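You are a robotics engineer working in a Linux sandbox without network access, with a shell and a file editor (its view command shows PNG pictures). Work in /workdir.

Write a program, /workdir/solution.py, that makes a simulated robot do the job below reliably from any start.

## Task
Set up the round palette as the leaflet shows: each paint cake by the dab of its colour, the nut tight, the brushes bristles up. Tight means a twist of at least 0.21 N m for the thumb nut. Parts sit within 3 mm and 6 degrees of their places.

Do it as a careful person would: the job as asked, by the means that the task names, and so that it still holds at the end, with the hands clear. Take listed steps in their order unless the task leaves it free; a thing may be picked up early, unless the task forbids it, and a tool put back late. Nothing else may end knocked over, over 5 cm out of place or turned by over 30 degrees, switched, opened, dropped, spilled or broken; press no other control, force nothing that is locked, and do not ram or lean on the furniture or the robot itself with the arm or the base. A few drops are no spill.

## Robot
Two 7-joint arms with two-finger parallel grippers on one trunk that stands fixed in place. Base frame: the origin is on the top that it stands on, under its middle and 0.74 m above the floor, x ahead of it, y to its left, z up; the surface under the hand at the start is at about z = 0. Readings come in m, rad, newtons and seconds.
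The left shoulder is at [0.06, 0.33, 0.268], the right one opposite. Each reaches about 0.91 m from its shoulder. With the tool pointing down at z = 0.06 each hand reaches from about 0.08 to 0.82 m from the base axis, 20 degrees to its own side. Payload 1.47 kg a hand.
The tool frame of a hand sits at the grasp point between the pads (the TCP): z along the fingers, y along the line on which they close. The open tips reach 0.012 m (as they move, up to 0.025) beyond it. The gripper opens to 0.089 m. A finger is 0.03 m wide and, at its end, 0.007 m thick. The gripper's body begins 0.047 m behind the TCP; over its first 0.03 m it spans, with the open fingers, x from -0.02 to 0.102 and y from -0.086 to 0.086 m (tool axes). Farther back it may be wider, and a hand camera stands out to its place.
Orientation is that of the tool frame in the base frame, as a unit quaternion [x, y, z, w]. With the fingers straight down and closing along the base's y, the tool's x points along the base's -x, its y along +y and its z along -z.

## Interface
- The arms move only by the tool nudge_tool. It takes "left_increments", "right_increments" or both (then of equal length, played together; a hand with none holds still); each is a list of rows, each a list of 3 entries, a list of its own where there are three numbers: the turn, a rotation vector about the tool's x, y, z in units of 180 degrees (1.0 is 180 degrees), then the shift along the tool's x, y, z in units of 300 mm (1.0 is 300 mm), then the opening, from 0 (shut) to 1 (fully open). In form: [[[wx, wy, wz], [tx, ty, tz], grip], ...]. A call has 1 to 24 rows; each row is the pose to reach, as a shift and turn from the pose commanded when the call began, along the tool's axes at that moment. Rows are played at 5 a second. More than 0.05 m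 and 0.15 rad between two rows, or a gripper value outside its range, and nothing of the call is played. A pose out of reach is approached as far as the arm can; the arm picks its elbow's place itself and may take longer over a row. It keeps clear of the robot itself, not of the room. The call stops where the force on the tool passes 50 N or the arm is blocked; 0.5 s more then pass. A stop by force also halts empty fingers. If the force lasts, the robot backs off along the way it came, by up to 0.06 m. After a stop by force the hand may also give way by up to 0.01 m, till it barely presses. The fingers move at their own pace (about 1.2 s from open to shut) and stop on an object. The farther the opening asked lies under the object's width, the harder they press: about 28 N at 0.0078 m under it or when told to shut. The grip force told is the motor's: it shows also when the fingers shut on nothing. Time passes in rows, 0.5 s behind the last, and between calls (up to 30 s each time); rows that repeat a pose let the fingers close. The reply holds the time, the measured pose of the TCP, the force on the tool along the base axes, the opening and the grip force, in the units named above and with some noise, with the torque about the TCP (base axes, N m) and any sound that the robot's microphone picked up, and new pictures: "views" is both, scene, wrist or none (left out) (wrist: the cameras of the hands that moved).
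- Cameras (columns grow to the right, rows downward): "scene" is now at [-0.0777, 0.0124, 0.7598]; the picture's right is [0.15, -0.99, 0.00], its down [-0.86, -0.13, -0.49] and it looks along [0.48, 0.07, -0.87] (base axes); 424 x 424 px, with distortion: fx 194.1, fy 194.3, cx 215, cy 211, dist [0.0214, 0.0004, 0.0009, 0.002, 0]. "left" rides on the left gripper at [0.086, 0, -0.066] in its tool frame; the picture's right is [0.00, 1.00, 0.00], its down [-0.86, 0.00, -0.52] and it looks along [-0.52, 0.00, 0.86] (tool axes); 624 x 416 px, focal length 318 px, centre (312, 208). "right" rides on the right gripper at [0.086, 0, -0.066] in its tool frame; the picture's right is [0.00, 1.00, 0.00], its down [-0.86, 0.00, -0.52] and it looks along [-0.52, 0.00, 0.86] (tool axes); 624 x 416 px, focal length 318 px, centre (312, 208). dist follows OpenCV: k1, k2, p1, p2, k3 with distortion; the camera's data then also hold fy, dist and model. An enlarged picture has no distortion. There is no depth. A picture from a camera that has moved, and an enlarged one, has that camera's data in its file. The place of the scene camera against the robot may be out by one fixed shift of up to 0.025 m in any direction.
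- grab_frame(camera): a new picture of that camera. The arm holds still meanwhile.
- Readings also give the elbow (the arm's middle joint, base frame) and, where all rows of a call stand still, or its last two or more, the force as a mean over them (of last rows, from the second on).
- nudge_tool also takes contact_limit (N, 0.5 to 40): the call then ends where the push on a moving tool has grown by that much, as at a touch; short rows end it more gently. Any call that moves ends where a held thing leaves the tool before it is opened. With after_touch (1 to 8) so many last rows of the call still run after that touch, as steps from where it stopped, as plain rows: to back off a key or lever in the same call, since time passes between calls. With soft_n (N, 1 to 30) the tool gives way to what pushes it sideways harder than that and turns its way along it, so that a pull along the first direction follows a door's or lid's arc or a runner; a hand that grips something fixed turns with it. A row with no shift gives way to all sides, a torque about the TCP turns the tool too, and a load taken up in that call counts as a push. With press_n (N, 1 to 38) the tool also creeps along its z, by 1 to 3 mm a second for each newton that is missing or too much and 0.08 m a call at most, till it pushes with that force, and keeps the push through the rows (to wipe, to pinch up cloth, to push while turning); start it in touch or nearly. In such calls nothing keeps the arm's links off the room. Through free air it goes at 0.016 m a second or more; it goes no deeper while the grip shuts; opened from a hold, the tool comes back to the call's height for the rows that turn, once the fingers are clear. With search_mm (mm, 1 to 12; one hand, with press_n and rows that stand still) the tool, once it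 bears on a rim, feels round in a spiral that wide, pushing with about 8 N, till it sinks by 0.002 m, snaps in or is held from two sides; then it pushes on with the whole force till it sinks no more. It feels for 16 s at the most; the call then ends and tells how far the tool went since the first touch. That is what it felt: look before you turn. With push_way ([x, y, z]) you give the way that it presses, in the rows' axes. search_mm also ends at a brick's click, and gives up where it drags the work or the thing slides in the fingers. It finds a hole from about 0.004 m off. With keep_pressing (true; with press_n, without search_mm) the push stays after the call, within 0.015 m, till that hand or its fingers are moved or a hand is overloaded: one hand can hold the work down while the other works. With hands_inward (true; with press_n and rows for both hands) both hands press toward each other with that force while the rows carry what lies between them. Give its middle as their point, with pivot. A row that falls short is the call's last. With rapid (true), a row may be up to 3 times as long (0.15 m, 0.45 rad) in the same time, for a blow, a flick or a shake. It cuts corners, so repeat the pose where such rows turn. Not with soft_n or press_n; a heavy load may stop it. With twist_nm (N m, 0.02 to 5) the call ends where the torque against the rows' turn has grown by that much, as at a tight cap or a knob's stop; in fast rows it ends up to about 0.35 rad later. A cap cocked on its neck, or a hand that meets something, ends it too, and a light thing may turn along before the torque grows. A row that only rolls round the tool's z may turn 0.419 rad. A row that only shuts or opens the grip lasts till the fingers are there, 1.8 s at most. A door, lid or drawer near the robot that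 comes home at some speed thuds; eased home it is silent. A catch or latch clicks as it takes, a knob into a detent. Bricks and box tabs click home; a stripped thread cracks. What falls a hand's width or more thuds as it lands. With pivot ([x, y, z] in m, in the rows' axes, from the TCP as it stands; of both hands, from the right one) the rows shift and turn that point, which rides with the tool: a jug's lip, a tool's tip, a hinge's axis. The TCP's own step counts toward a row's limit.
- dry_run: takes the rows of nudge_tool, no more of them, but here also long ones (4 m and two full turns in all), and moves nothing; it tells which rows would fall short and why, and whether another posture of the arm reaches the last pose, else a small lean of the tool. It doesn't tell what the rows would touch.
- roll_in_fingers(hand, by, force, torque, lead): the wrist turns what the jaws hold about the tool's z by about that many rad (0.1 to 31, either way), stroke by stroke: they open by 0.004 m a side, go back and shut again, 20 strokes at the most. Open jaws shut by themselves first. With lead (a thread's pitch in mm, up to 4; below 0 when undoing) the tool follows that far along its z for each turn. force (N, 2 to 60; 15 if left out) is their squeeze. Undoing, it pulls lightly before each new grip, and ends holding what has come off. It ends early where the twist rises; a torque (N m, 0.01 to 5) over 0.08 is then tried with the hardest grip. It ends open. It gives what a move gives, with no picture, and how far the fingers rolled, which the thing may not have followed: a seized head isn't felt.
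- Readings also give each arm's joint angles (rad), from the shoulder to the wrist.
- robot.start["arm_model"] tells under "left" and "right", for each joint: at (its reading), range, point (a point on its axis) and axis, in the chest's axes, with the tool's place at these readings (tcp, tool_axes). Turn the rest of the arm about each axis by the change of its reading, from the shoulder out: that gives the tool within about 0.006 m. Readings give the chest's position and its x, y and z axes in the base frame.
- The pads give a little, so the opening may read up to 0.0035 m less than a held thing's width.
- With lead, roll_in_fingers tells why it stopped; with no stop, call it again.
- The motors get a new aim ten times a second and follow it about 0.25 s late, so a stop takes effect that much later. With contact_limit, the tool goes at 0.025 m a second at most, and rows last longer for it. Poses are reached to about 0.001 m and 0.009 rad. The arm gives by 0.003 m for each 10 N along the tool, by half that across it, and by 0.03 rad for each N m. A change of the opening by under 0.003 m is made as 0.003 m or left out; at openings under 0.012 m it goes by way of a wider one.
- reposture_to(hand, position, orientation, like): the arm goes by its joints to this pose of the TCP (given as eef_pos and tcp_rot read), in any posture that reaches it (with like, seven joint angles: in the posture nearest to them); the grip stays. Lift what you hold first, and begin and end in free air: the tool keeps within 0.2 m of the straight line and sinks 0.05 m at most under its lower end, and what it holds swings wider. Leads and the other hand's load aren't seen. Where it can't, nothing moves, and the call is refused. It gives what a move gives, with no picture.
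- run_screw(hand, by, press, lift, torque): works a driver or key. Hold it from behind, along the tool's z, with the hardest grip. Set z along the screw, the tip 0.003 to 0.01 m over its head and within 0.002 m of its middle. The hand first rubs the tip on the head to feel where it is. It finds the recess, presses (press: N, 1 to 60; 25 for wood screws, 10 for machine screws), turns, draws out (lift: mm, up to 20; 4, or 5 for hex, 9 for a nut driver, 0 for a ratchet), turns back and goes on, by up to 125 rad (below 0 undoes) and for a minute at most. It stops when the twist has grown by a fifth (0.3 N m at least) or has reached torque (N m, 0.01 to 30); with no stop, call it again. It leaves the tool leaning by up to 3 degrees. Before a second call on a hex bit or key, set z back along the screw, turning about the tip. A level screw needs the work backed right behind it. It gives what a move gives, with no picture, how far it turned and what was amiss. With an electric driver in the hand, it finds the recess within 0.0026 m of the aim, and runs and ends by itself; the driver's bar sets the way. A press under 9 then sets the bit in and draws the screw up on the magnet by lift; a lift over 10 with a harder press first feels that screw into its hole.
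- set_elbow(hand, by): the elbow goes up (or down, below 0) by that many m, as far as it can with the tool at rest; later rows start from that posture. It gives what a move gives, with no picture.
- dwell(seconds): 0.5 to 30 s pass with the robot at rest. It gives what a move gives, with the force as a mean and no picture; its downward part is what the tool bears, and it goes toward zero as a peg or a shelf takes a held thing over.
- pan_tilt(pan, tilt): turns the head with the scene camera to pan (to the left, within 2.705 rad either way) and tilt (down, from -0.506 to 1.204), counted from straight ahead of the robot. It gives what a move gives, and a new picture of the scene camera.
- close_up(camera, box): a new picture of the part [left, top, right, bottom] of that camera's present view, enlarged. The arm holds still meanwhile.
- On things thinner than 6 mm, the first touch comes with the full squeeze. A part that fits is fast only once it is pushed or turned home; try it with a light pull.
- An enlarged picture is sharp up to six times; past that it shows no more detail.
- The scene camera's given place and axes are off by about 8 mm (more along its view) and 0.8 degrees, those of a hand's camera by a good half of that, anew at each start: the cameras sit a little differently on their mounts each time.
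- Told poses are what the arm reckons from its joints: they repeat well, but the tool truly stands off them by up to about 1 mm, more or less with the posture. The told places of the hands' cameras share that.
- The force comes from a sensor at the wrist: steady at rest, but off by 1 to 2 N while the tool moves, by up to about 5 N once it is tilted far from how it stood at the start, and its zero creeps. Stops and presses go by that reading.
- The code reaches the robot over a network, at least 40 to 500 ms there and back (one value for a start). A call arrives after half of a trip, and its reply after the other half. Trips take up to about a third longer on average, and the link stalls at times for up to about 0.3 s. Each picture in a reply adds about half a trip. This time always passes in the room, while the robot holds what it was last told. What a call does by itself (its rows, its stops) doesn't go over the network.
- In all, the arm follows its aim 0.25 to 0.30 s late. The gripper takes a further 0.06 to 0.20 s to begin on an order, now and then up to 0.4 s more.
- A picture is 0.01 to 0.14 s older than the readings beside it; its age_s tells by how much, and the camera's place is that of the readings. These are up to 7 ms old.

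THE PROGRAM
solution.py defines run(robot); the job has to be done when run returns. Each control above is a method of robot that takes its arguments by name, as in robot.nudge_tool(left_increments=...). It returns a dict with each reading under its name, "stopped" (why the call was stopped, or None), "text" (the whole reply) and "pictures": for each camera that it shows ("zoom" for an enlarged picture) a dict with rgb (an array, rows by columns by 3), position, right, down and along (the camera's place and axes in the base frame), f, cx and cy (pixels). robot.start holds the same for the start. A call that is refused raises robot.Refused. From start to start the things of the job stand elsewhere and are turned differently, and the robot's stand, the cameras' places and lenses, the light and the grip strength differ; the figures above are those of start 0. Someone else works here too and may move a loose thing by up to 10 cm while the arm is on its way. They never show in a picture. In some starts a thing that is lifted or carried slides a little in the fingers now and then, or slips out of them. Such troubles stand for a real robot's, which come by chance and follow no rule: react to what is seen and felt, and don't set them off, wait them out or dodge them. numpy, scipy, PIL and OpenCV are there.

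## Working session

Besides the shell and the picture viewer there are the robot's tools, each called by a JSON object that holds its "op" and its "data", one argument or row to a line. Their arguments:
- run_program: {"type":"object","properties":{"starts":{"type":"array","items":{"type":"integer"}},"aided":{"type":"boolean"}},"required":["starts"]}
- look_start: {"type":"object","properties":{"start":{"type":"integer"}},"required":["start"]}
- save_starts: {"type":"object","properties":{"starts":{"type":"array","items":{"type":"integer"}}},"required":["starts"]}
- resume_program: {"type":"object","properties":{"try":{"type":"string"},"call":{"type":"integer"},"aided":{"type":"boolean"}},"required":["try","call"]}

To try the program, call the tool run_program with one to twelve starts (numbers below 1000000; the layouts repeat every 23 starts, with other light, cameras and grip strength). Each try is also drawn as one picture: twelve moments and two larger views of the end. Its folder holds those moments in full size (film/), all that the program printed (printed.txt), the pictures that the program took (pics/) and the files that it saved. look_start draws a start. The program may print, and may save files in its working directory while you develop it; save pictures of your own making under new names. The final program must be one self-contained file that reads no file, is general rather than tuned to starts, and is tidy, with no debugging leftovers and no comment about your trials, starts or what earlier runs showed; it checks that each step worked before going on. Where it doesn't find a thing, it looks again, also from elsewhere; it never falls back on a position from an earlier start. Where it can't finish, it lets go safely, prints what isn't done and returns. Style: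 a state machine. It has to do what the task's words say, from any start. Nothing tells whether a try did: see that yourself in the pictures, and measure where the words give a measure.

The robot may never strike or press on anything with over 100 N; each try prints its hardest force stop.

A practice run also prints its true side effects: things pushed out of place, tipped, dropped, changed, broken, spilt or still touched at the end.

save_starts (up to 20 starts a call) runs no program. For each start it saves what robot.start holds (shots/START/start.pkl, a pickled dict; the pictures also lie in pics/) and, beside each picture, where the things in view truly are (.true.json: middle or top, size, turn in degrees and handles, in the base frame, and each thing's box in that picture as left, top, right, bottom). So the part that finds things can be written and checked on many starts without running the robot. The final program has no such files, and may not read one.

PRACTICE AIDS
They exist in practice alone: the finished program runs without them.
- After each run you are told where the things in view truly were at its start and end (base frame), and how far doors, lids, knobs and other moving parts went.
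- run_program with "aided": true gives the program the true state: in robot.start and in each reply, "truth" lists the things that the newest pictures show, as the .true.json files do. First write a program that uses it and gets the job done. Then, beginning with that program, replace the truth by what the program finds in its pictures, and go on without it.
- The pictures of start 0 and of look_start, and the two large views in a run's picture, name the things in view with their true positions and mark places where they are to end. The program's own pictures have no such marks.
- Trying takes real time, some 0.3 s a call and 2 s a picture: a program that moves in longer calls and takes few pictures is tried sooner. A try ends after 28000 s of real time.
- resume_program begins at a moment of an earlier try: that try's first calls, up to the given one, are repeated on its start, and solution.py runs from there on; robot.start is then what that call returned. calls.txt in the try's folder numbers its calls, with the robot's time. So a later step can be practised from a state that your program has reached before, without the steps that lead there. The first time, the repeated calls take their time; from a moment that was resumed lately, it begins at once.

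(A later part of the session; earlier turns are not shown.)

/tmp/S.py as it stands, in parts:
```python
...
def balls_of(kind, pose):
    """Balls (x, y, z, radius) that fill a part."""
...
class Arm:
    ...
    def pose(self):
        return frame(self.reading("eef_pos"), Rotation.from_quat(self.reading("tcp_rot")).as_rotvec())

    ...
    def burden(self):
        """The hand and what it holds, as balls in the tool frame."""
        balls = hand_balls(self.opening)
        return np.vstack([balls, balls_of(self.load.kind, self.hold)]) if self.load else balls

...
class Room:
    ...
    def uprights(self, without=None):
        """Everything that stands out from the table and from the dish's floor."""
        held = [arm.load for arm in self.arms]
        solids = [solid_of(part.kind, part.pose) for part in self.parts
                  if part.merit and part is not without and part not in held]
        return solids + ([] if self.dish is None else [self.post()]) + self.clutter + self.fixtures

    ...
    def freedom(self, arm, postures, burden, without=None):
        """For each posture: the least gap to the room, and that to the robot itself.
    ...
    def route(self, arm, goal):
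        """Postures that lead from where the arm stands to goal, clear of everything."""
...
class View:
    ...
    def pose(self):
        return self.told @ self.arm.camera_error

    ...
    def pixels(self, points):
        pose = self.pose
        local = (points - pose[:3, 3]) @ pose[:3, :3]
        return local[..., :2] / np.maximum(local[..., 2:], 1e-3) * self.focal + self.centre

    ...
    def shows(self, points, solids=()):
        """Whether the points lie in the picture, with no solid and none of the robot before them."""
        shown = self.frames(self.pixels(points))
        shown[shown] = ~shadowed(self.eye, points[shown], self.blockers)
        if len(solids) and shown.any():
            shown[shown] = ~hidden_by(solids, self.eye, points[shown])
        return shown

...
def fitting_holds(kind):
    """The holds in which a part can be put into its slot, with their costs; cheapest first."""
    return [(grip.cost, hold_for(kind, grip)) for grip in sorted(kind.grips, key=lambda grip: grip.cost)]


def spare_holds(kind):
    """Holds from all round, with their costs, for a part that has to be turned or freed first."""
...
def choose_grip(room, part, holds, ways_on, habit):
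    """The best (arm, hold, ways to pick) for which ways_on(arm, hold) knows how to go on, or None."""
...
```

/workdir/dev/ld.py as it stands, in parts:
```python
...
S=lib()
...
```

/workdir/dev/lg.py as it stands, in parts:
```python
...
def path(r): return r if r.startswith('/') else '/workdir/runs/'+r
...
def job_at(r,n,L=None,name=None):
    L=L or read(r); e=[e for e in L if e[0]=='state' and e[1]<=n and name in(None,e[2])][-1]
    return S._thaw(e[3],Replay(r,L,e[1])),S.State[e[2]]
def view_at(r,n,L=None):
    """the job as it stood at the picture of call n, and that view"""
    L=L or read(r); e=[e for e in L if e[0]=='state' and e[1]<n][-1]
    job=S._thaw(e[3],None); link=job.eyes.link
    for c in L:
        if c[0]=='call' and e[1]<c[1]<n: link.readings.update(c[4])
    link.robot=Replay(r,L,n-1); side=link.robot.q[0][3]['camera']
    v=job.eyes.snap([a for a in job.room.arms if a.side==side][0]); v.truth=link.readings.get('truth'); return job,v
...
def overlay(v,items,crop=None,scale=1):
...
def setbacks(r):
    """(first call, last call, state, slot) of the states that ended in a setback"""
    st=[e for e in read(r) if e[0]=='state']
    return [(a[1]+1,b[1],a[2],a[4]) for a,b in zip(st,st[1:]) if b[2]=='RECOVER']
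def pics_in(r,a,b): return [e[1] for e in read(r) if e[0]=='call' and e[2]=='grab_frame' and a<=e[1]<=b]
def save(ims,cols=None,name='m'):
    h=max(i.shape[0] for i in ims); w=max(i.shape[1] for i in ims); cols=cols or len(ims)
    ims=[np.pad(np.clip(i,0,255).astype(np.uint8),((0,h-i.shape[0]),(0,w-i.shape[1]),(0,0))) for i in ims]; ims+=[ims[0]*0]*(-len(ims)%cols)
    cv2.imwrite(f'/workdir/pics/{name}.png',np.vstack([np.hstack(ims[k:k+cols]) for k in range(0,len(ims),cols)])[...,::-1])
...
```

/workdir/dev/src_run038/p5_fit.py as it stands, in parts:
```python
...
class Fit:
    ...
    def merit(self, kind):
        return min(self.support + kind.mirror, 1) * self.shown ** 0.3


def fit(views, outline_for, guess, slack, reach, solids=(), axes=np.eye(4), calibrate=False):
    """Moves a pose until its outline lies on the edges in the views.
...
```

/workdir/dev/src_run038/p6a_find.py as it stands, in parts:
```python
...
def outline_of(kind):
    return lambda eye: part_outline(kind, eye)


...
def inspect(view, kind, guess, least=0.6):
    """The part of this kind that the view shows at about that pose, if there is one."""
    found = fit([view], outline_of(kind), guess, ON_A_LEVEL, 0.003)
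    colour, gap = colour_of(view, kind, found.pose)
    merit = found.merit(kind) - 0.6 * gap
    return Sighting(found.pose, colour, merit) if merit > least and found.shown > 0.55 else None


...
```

View /workdir/pics/m.png

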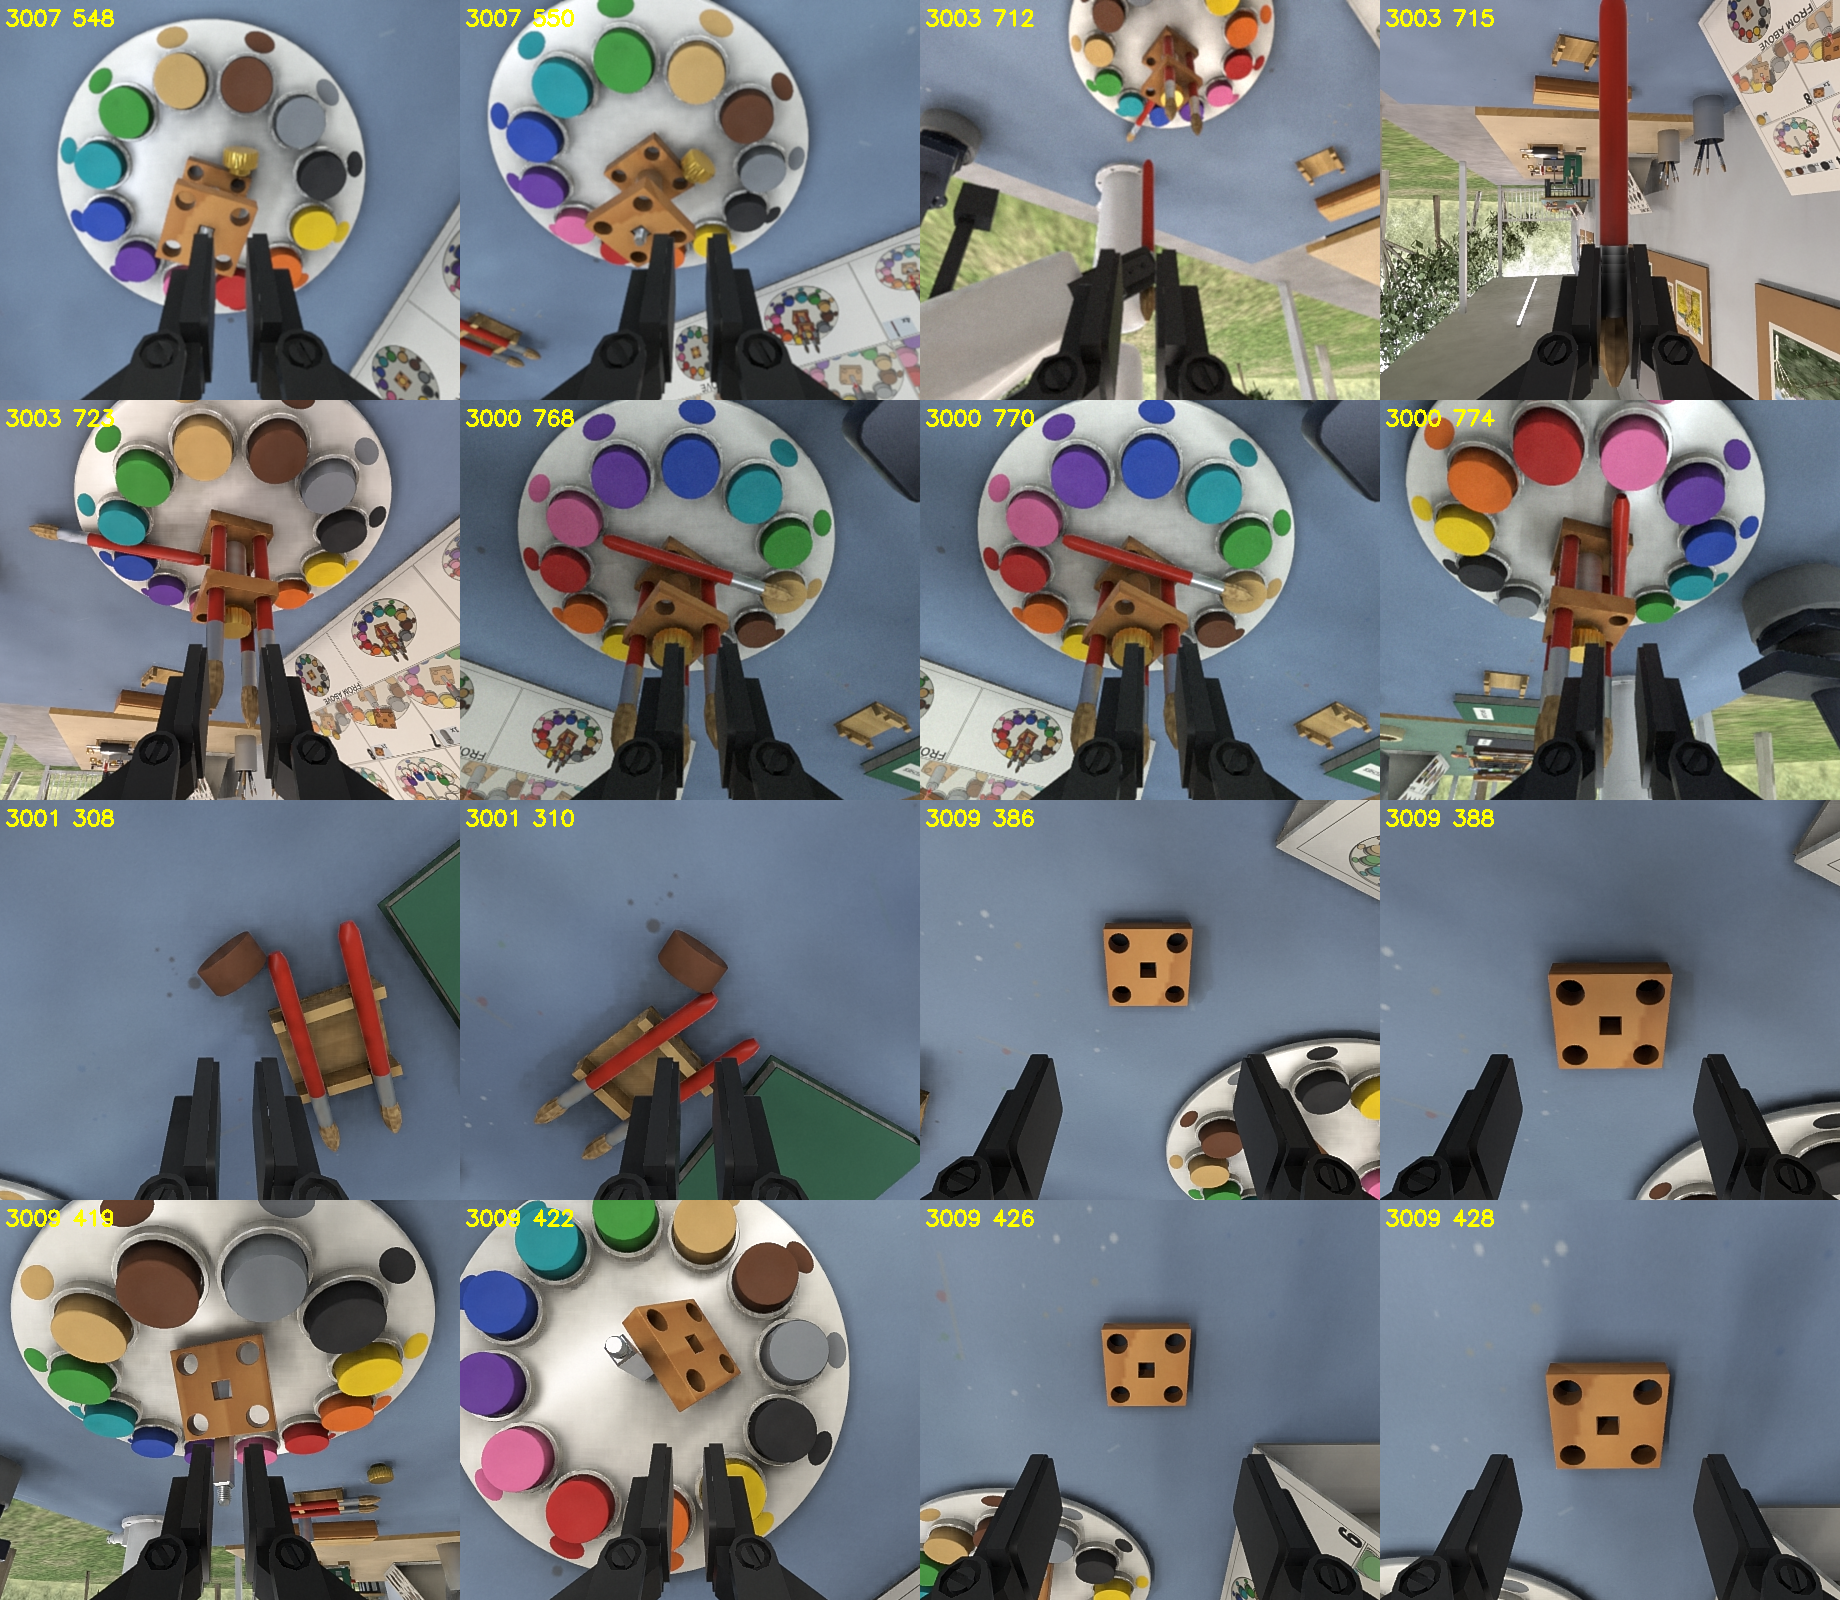

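```bash
cd /workdir && sed -n '/def recall/,/def notice/p;/def look_at/,/^    def [a-k]/p' src/p7_eyes.py; cat > /tmp/d1.py <<'E'
import sys; sys.path[:0]=['/workdir/dev']
from lg import *
from functools import partial
job,st=job_at('039_start3001',314,name='APPROACH'); room,part=job.room,job.part
print(part.pose[:3,3],part.pose[:3,2],[ (a.side,a.pose[:3,3]) for a in room.arms])
c=S.choose_grip(room,part,S.fitting_holds(part.kind),partial(S.place_ways,room,part,job.slot),job.arm)
print('fit',c is not None)
c=c or S.choose_grip(room,part,S.spare_holds(part.kind),partial(S.lay_ways,room,part),job.arm)
arm,hold,picks=c; print(arm.side,len(picks),len({p.index for p in picks}))
for w in picks[:6]:
    print(round(w.cost,1),w.index,w.top[:3,3],w.top[:3,2],w.posture.round(2),room.freedom(arm,np.stack([arm.joints,w.posture]),arm.burden()))
    try: print('  route',len(room.route(arm,w.posture)))
    except S.NoWay as e: print('  ',e)
print(arm.joints)
E
python3 /tmp/d1.py; python3 dev/lg.py 039_start3001 306 316 | cut -c1-200
```

```text
    def look_at(self, arm, target, distance, pitch=LOOKING_DOWN, earlier=(), sides=()):
        """A view of target from about that distance and pitch, unlike the earlier views.

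        If sides are given, the camera should stand in one of these directions from the target.
        """
        self.room.make_way_for(arm)
        yaws, pitches, scales = (grid.ravel() for grid in np.meshgrid(
            round_trip(10), np.array([-0.45, -0.15, 0.15, LOOKING_DOWN, 0.9]), np.array([1, 1.35])))
        poses = yawed(yaws) @ FINGERS_DOWN @ frame(turn=np.outer(pitches, [0, 1, 0]))
        sights = apply(poses @ CAMERA_MOUNT, np.array([[0, -0.15 * distance, distance]]))[:, 0]
        eyes = (poses @ CAMERA_MOUNT)[:, :3, 3]
        poses = moved(poses, target - eyes - (sights - eyes) * scales[:, None])
        eyes = (poses @ CAMERA_MOUNT)[:, :3, 3]
        costs = 1.5 * np.abs(pitches - pitch) + 2 * (scales - 1)
        if len(sides):
            costs += 6 * (1 - (unit(eyes - target) @ np.transpose(sides)).max(1))
        for view in earlier:
            costs += 2 * np.maximum(1 - norm(turn_of(inverse(view.tool) @ poses)) / 1.6, 0)
        blockers = np.vstack([arm.column, self.room.other(arm).balls(), MAST]) + [0, 0, 0, 0.015]
        sightlines = target + np.linspace(0.15, 1, 30)[:, None, None] * (eyes - target)
        solids = [solid for solid in self.room.uprights() if solid not in UNSURVEYED]
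        costs += 3 * shadowed(target, eyes, blockers) + 3 * (nearest(solids, sightlines).min(0) < 0.008)
        self.room.travel_to_any(arm, poses, costs)
        return self.snap(arm)

    def screens(self, view, without=None):
        """What may hide something from the view, besides the robot."""
        arm = view.arm
        load = [solid_of(arm.load.kind, view.tool @ arm.hold)] if arm.load else []
        return self.room.uprights(without) + self.room.wells() + load

    # -- the table and the dish ---------------------------------------------------------------

    def spot_dish(self, views):
        """Places the dish where the latest view that shows it has it. Returns whether one does."""
        pose = next((pose for pose in map(find_dish, reversed(views)) if pose is not None), None)
        if pose is not None:
            self.room.place_dish(pose)
        return pose is not None

    def chart(self, views):
    def recall(self, views, part):
        """What is left of a part's last sighting after these views."""
        if not part.merit:
            return None
        filling = balls_of(part.kind, part.pose)[:, :3]
        clear = [view for view in views if view.shows(filling, self.room.uprights(part)).mean() > 0.9]
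        if not clear:
            return Sighting(part.pose, part.colour, min(part.merit, 0.8))
        least = 0.5 if part.upset else 0.6
        again = distinct(part.kind, [inspect(view, part.kind, part.pose, least) for view in clear])
        return next((sighting for sighting in again if sighting.colour == part.colour), None)

    def notice(self, views, reach, centre=None):
[0.2329 0.162  0.0194] [0.9996 0.0293 0.0035] [('left', array([0.2299, 0.6608, 0.3698])), ('right', array([ 0.2305, -0.6603,  0.3697]))]
fit True
left 2 1
11.5 1 [0.2077 0.1613 0.146 ] [ 0.6241  0.0183 -0.7812] [ 2.72 -0.33 -0.86  2.88  2.12 -1.1   2.73] (array([0.065, 0.065]), array([0.1925, 0.0353]))
   the left arm has no clear way
14.3 1 [0.2077 0.1613 0.146 ] [ 0.6241  0.0183 -0.7812] [ 0.53 -0.45  1.1   2.76  2.7  -0.68  1.97] (array([0.065, 0.065]), array([0.1925, 0.04  ]))
  route 3
[-0.284 -0.452 -0.616  1.974 -0.253  1.548  2.295]
306 pic right
307 repos r   [253.9, 148.5, 132.1] F [-0.1, 0.4, -0.2] w 0.0115 0.1 
308 pic right
309 repos r   [253.5, 179.1, 132.2] F [0.2, 0.4, -0.3] w 0.0115 0.2 
310 pic right
-- CHOOSE brown paint cake t=543
-- APPROACH brown paint cake t=543
311 repos r   [340.4, -272.0, 413.1] F [0.2, 0.7, -0.1] w 0.0115 0.0 
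312 repos r   [229.7, -660.1, 370.0] F [0.3, 0.8, -0.1] w 0.0115 0.1 
313 nudge l 1r g51.8  [229.8, 660.8, 369.8] F [0.1, -0.5, -0.2] w 0.0514 0.2 
-- RECOVER brown paint cake t=550
-- CHOOSE brown paint cake t=550
-- APPROACH brown paint cake t=550
314 nudge l 1r g51.8  [229.9, 660.8, 369.8] F [-0.1, -0.4, -0.2] w 0.0514 0.1 
-- RECOVER brown paint cake t=551
-- CHOOSE brown paint cake t=551
-- APPROACH brown paint cake t=551
315 nudge l 1r g51.8  [229.9, 660.8, 369.8] F [0.1, -0.4, -0.1] w 0.0514 0.1 
-- RECOVER brown paint cake t=553
-- CHOOSE brown paint cake t=553
-- APPROACH brown paint cake t=553
316 nudge l 1r g51.8  [229.9, 660.8, 369.8] F [-0.1, -0.3, -0.4] w 0.0514 0.1 
-- RECOVER brown paint cake t=554
-- CHOOSE brown paint cake t=554
-- APPROACH brown paint cake t=554
```

```bash
cd /workdir && grep -n "^def inspect" -A32 src/p6a_find.py | cut -d- -f2-; grep -n "def merit" -A16 src/p5_fit.py | cut -d- -f2-; cat > /tmp/d2.py <<'E'
import sys; sys.path[:0]=['/workdir/dev']
from lg import *
ims=[]
for r,n in (('039_start3009',408),('039_start3009',410),('039_start3009',451),('039_start3011',484),('039_start3011',546),('039_start3008',None)):
    if n is None: n=[a for a,b,s,sl in setbacks(r) if s=='GRASP' and 'nut' in sl][0]
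    n=pics_in(r,n-1,n+1)[-1] if n==408 else n
    job,v=view_at(r,n); p=job.part; k=p.kind
    f=S.fit([v],S.outline_of(k),p.pose,S.ANY_WAY,0.003)
    print(r,n,p.pose[:3,3],p.pose[:3,2],'fit',f.pose[:3,3],round(f.merit(k),2),S.inspect(v,k,p.pose,0.0), v.shows(S.balls_of(k,p.pose)[:,:3],job.room.uprights(p)).mean())
    c=v.pixels(p.pose[:3,3]).astype(int); x0,y0=np.clip(c-[100,100],0,[424,216])
    ims.append(overlay(v,[(S.outline_of(k),p.pose,job.room.uprights(p))],(x0,y0,x0+200,y0+200),2.5))
save(ims,3)
E
python3 /tmp/d2.py 2>&1 | grep -v "^ *\[" | cut -c1-260
```

```text
89:def inspect(view, kind, guess, least=0.6):
    """The part of this kind that the view shows at about that pose, if there is one."""
    found = fit([view], outline_of(kind), guess, ON_A_LEVEL, 0.003)
    colour, gap = colour_of(view, kind, found.pose)
    merit = found.merit(kind) - 0.6 * gap
    return Sighting(found.pose, colour, merit) if merit > least and found.shown > 0.55 else None


def streaks(points, mask, least):
    """The patches of a map that are that long at least: (middle, bearing, length, width)."""
    contours = cv2.findContours(mask.astype(np.uint8), cv2.RETR_EXTERNAL, cv2.CHAIN_APPROX_NONE)[0]
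    cell = points[0, 1, 0] - points[0, 0, 0]
    for contour in contours:
        middle, sides, angle = cv2.minAreaRect(contour)
        if max(sides) * cell >= least:
            yield (points[0, 0] * [1, 1, 0] + np.append(middle, 0) * cell,
                   np.radians(angle + 90 * (sides[1] > sides[0])), max(sides) * cell, min(sides) * cell)


def brush_guesses(view, centre, reach):
    """Poses in which a brush may lie on a rest: streaks of red with wood beside them."""
    points, colours = view.plan(centre, reach + BRUSH.height, BRUSH_ON_REST)
    red = redness(cv2.blur(colours, (3, 3))) > LACQUER_REDNESS
    beside = np.array([(0, side, along) for side in (-0.012, 0.012) for along in (-0.01, 0, 0.01)])
    for middle, bearing, length, width in streaks(points, red, 0.06):
        for way in (bearing, bearing + np.pi) if width < 0.02 and length < 0.125 else ():
            pose = moved(lying(BRUSH_ON_REST, way),
                         middle + heading(way) * (length / 2 + BRUSH.height / 2 - BRUSH_HANDLE))
            wooden = tint_of(view.colours(apply(pose, beside))) @ [1, -1] > 0.2
            if wooden.sum() >= 2 and norm(pose[:2, 3] - centre[:2]) < reach:
                yield pose


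180:    def merit(self, kind):
        return min(self.support + kind.mirror, 1) * self.shown ** 0.3


def fit(views, outline_for, guess, slack, reach, solids=(), axes=np.eye(4), calibrate=False):
    """Moves a pose until its outline lies on the edges in the views.

    slack tells how far the guess may be out, in shift and turn along the given axes. With
    calibrate, the error of the camera on its mount is fitted too.
    """
    pivot = frame(guess[:3, 3], turn_of(axes))
    arm, slack = views[0].arm, np.array(slack)
    state = np.zeros(6)
    if calibrate:
        state = np.r_[state, np.r_[arm.camera_error[:3, 3], turn_of(arm.camera_error)] / CAMERA_SLACK]

    def pose_at(state):
039_start3009 408 [0.3467 0.0978 0.0379] [-0.0444 -0.7751 -0.6303] fit [0.3463 0.0972 0.0384] 0.94 Sighting(pose=array([[-0.9984,  0.0366, -0.0433,  0.3463],
039_start3009 410 [0.3463 0.0967 0.0379] [-0.0433 -0.7752 -0.6303] fit [0.3464 0.0977 0.0383] 0.94 None 1.0
039_start3009 451 [0.3463 0.0976 0.0388] [-0.0485 -0.7812 -0.6225] fit [0.3464 0.0975 0.0381] 0.96 None 1.0
039_start3011 484 [ 0.329 -0.205  0.027] [ 0.0127 -0.721   0.6928] fit [ 0.3295 -0.2077  0.0288] 1.0 None 1.0
039_start3011 546 [ 0.3292 -0.2035  0.0248] [ 0.0218 -0.7221  0.6915] fit [ 0.3305 -0.208   0.0294] 0.99 None 1.0
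039_start3008 481 [ 0.3391 -0.2678  0.0224] [ 0.0187 -0.     -0.9998] fit [ 0.3386 -0.2722  0.0243] 0.77 Sighting(pose=array([[ 0.9996,  0.0208,  0.0187,  0.3393],
```

View /workdir/pics/m.png

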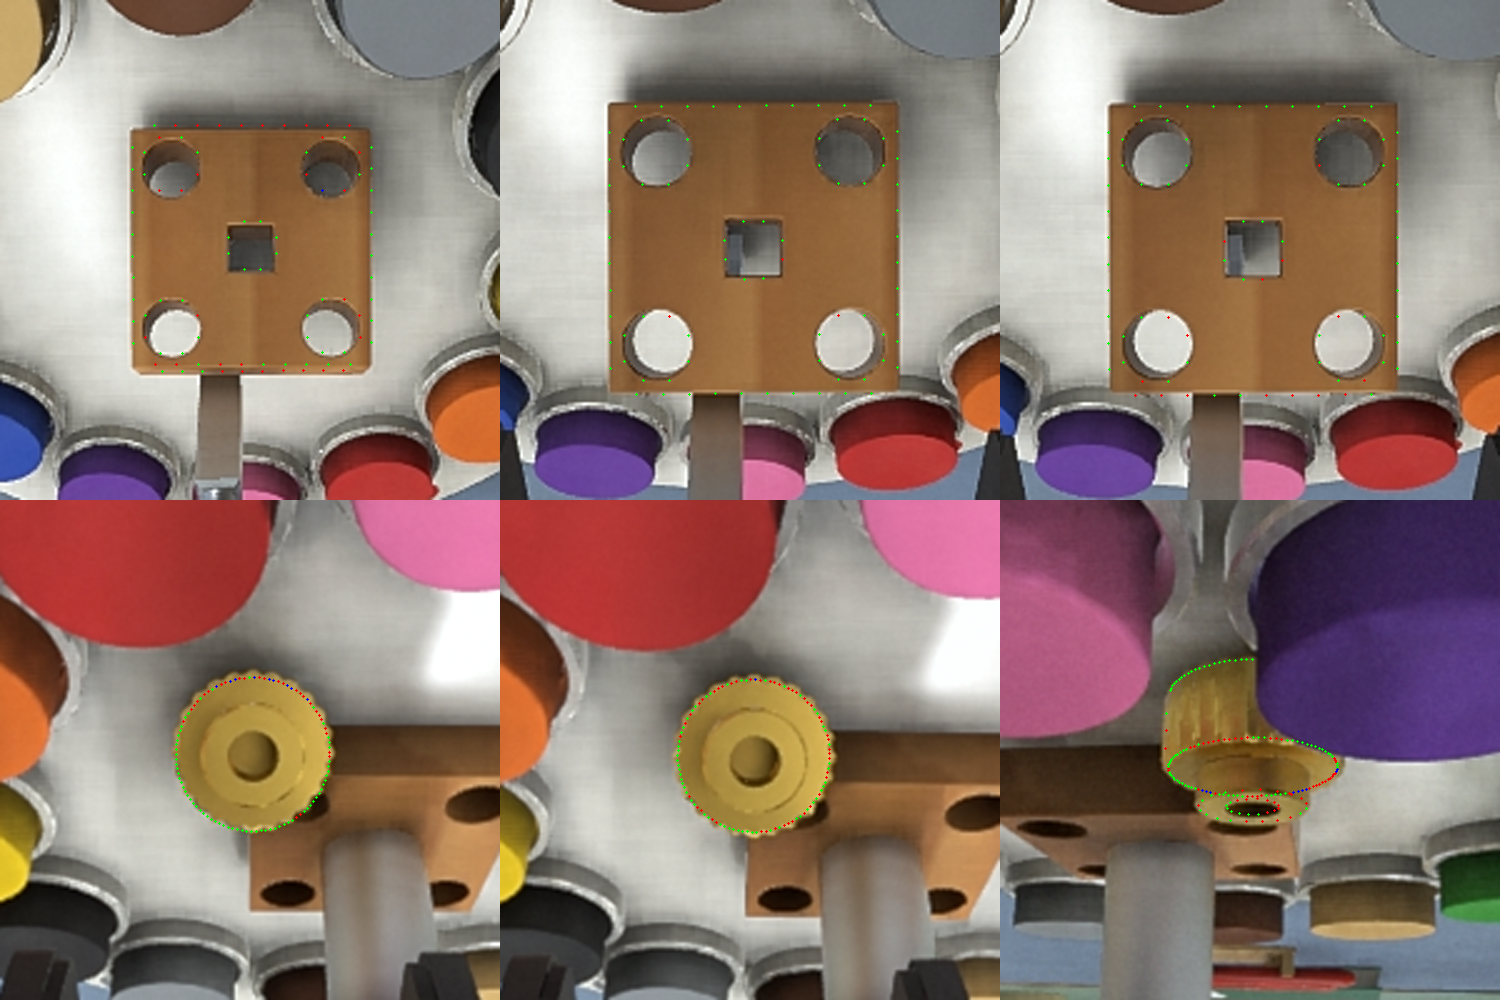

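```bash
cd /workdir && ls && ls dev && wc -l src/*.py solution.py && md5sum solution.py dev/solution_run038.py && cat dev/build.sh && cat dev/opt.txt
```

```text
__pycache__
dev
pics
runs
shots
solution.py
src
start0
__pycache__
bh.pkl
bh.py
bh2.py
bh3.py
bh4.py
bh5.py
bh6.py
bh7.py
bh8.py
bias.py
build.sh
cams.py
collect.py
corr0.npy
drops.py
ends.py
exp.py
fake.py
geo.py
hook.py
ins.py
ld.py
leaf.py
lg.py
lint.py
maps.py
mont.py
nook.py
nook2.py
nook3.py
nuts.py
opt.txt
plain.py
plan.py
probe.py
replay.py
routes.py
solution_run038.py
src_run038
sub.py
surv.py
v013.py
xl.py
   362 src/p1_base.py
   264 src/p2_arm.py
   286 src/p3_room.py
   144 src/p4_view.py
   248 src/p5_fit.py
   203 src/p6a_find.py
    98 src/p6b_seek.py
   237 src/p7_eyes.py
   124 src/p8_grip.py
   462 src/p9_job.py
  2528 solution.py
  4956 total
1e50f003a66ae261cf1a3cad390e59ad  solution.py
8818a07ac58073228196f196f2407c02  dev/solution_run038.py
#!/bin/bash
# concatenates the parts (and optional extra files) into solution.py
cd /workdir; python3 - "$@" <<'P'
import sys,glob
open('solution.py','w').write('\n\n\n'.join(open(f).read().strip('\n') for f in sorted(glob.glob('src/p*.py'))+sys.argv[1:])+'\n')
P
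dict(setbacks=14, flings=(2,0.3,0,1,0.5))
```

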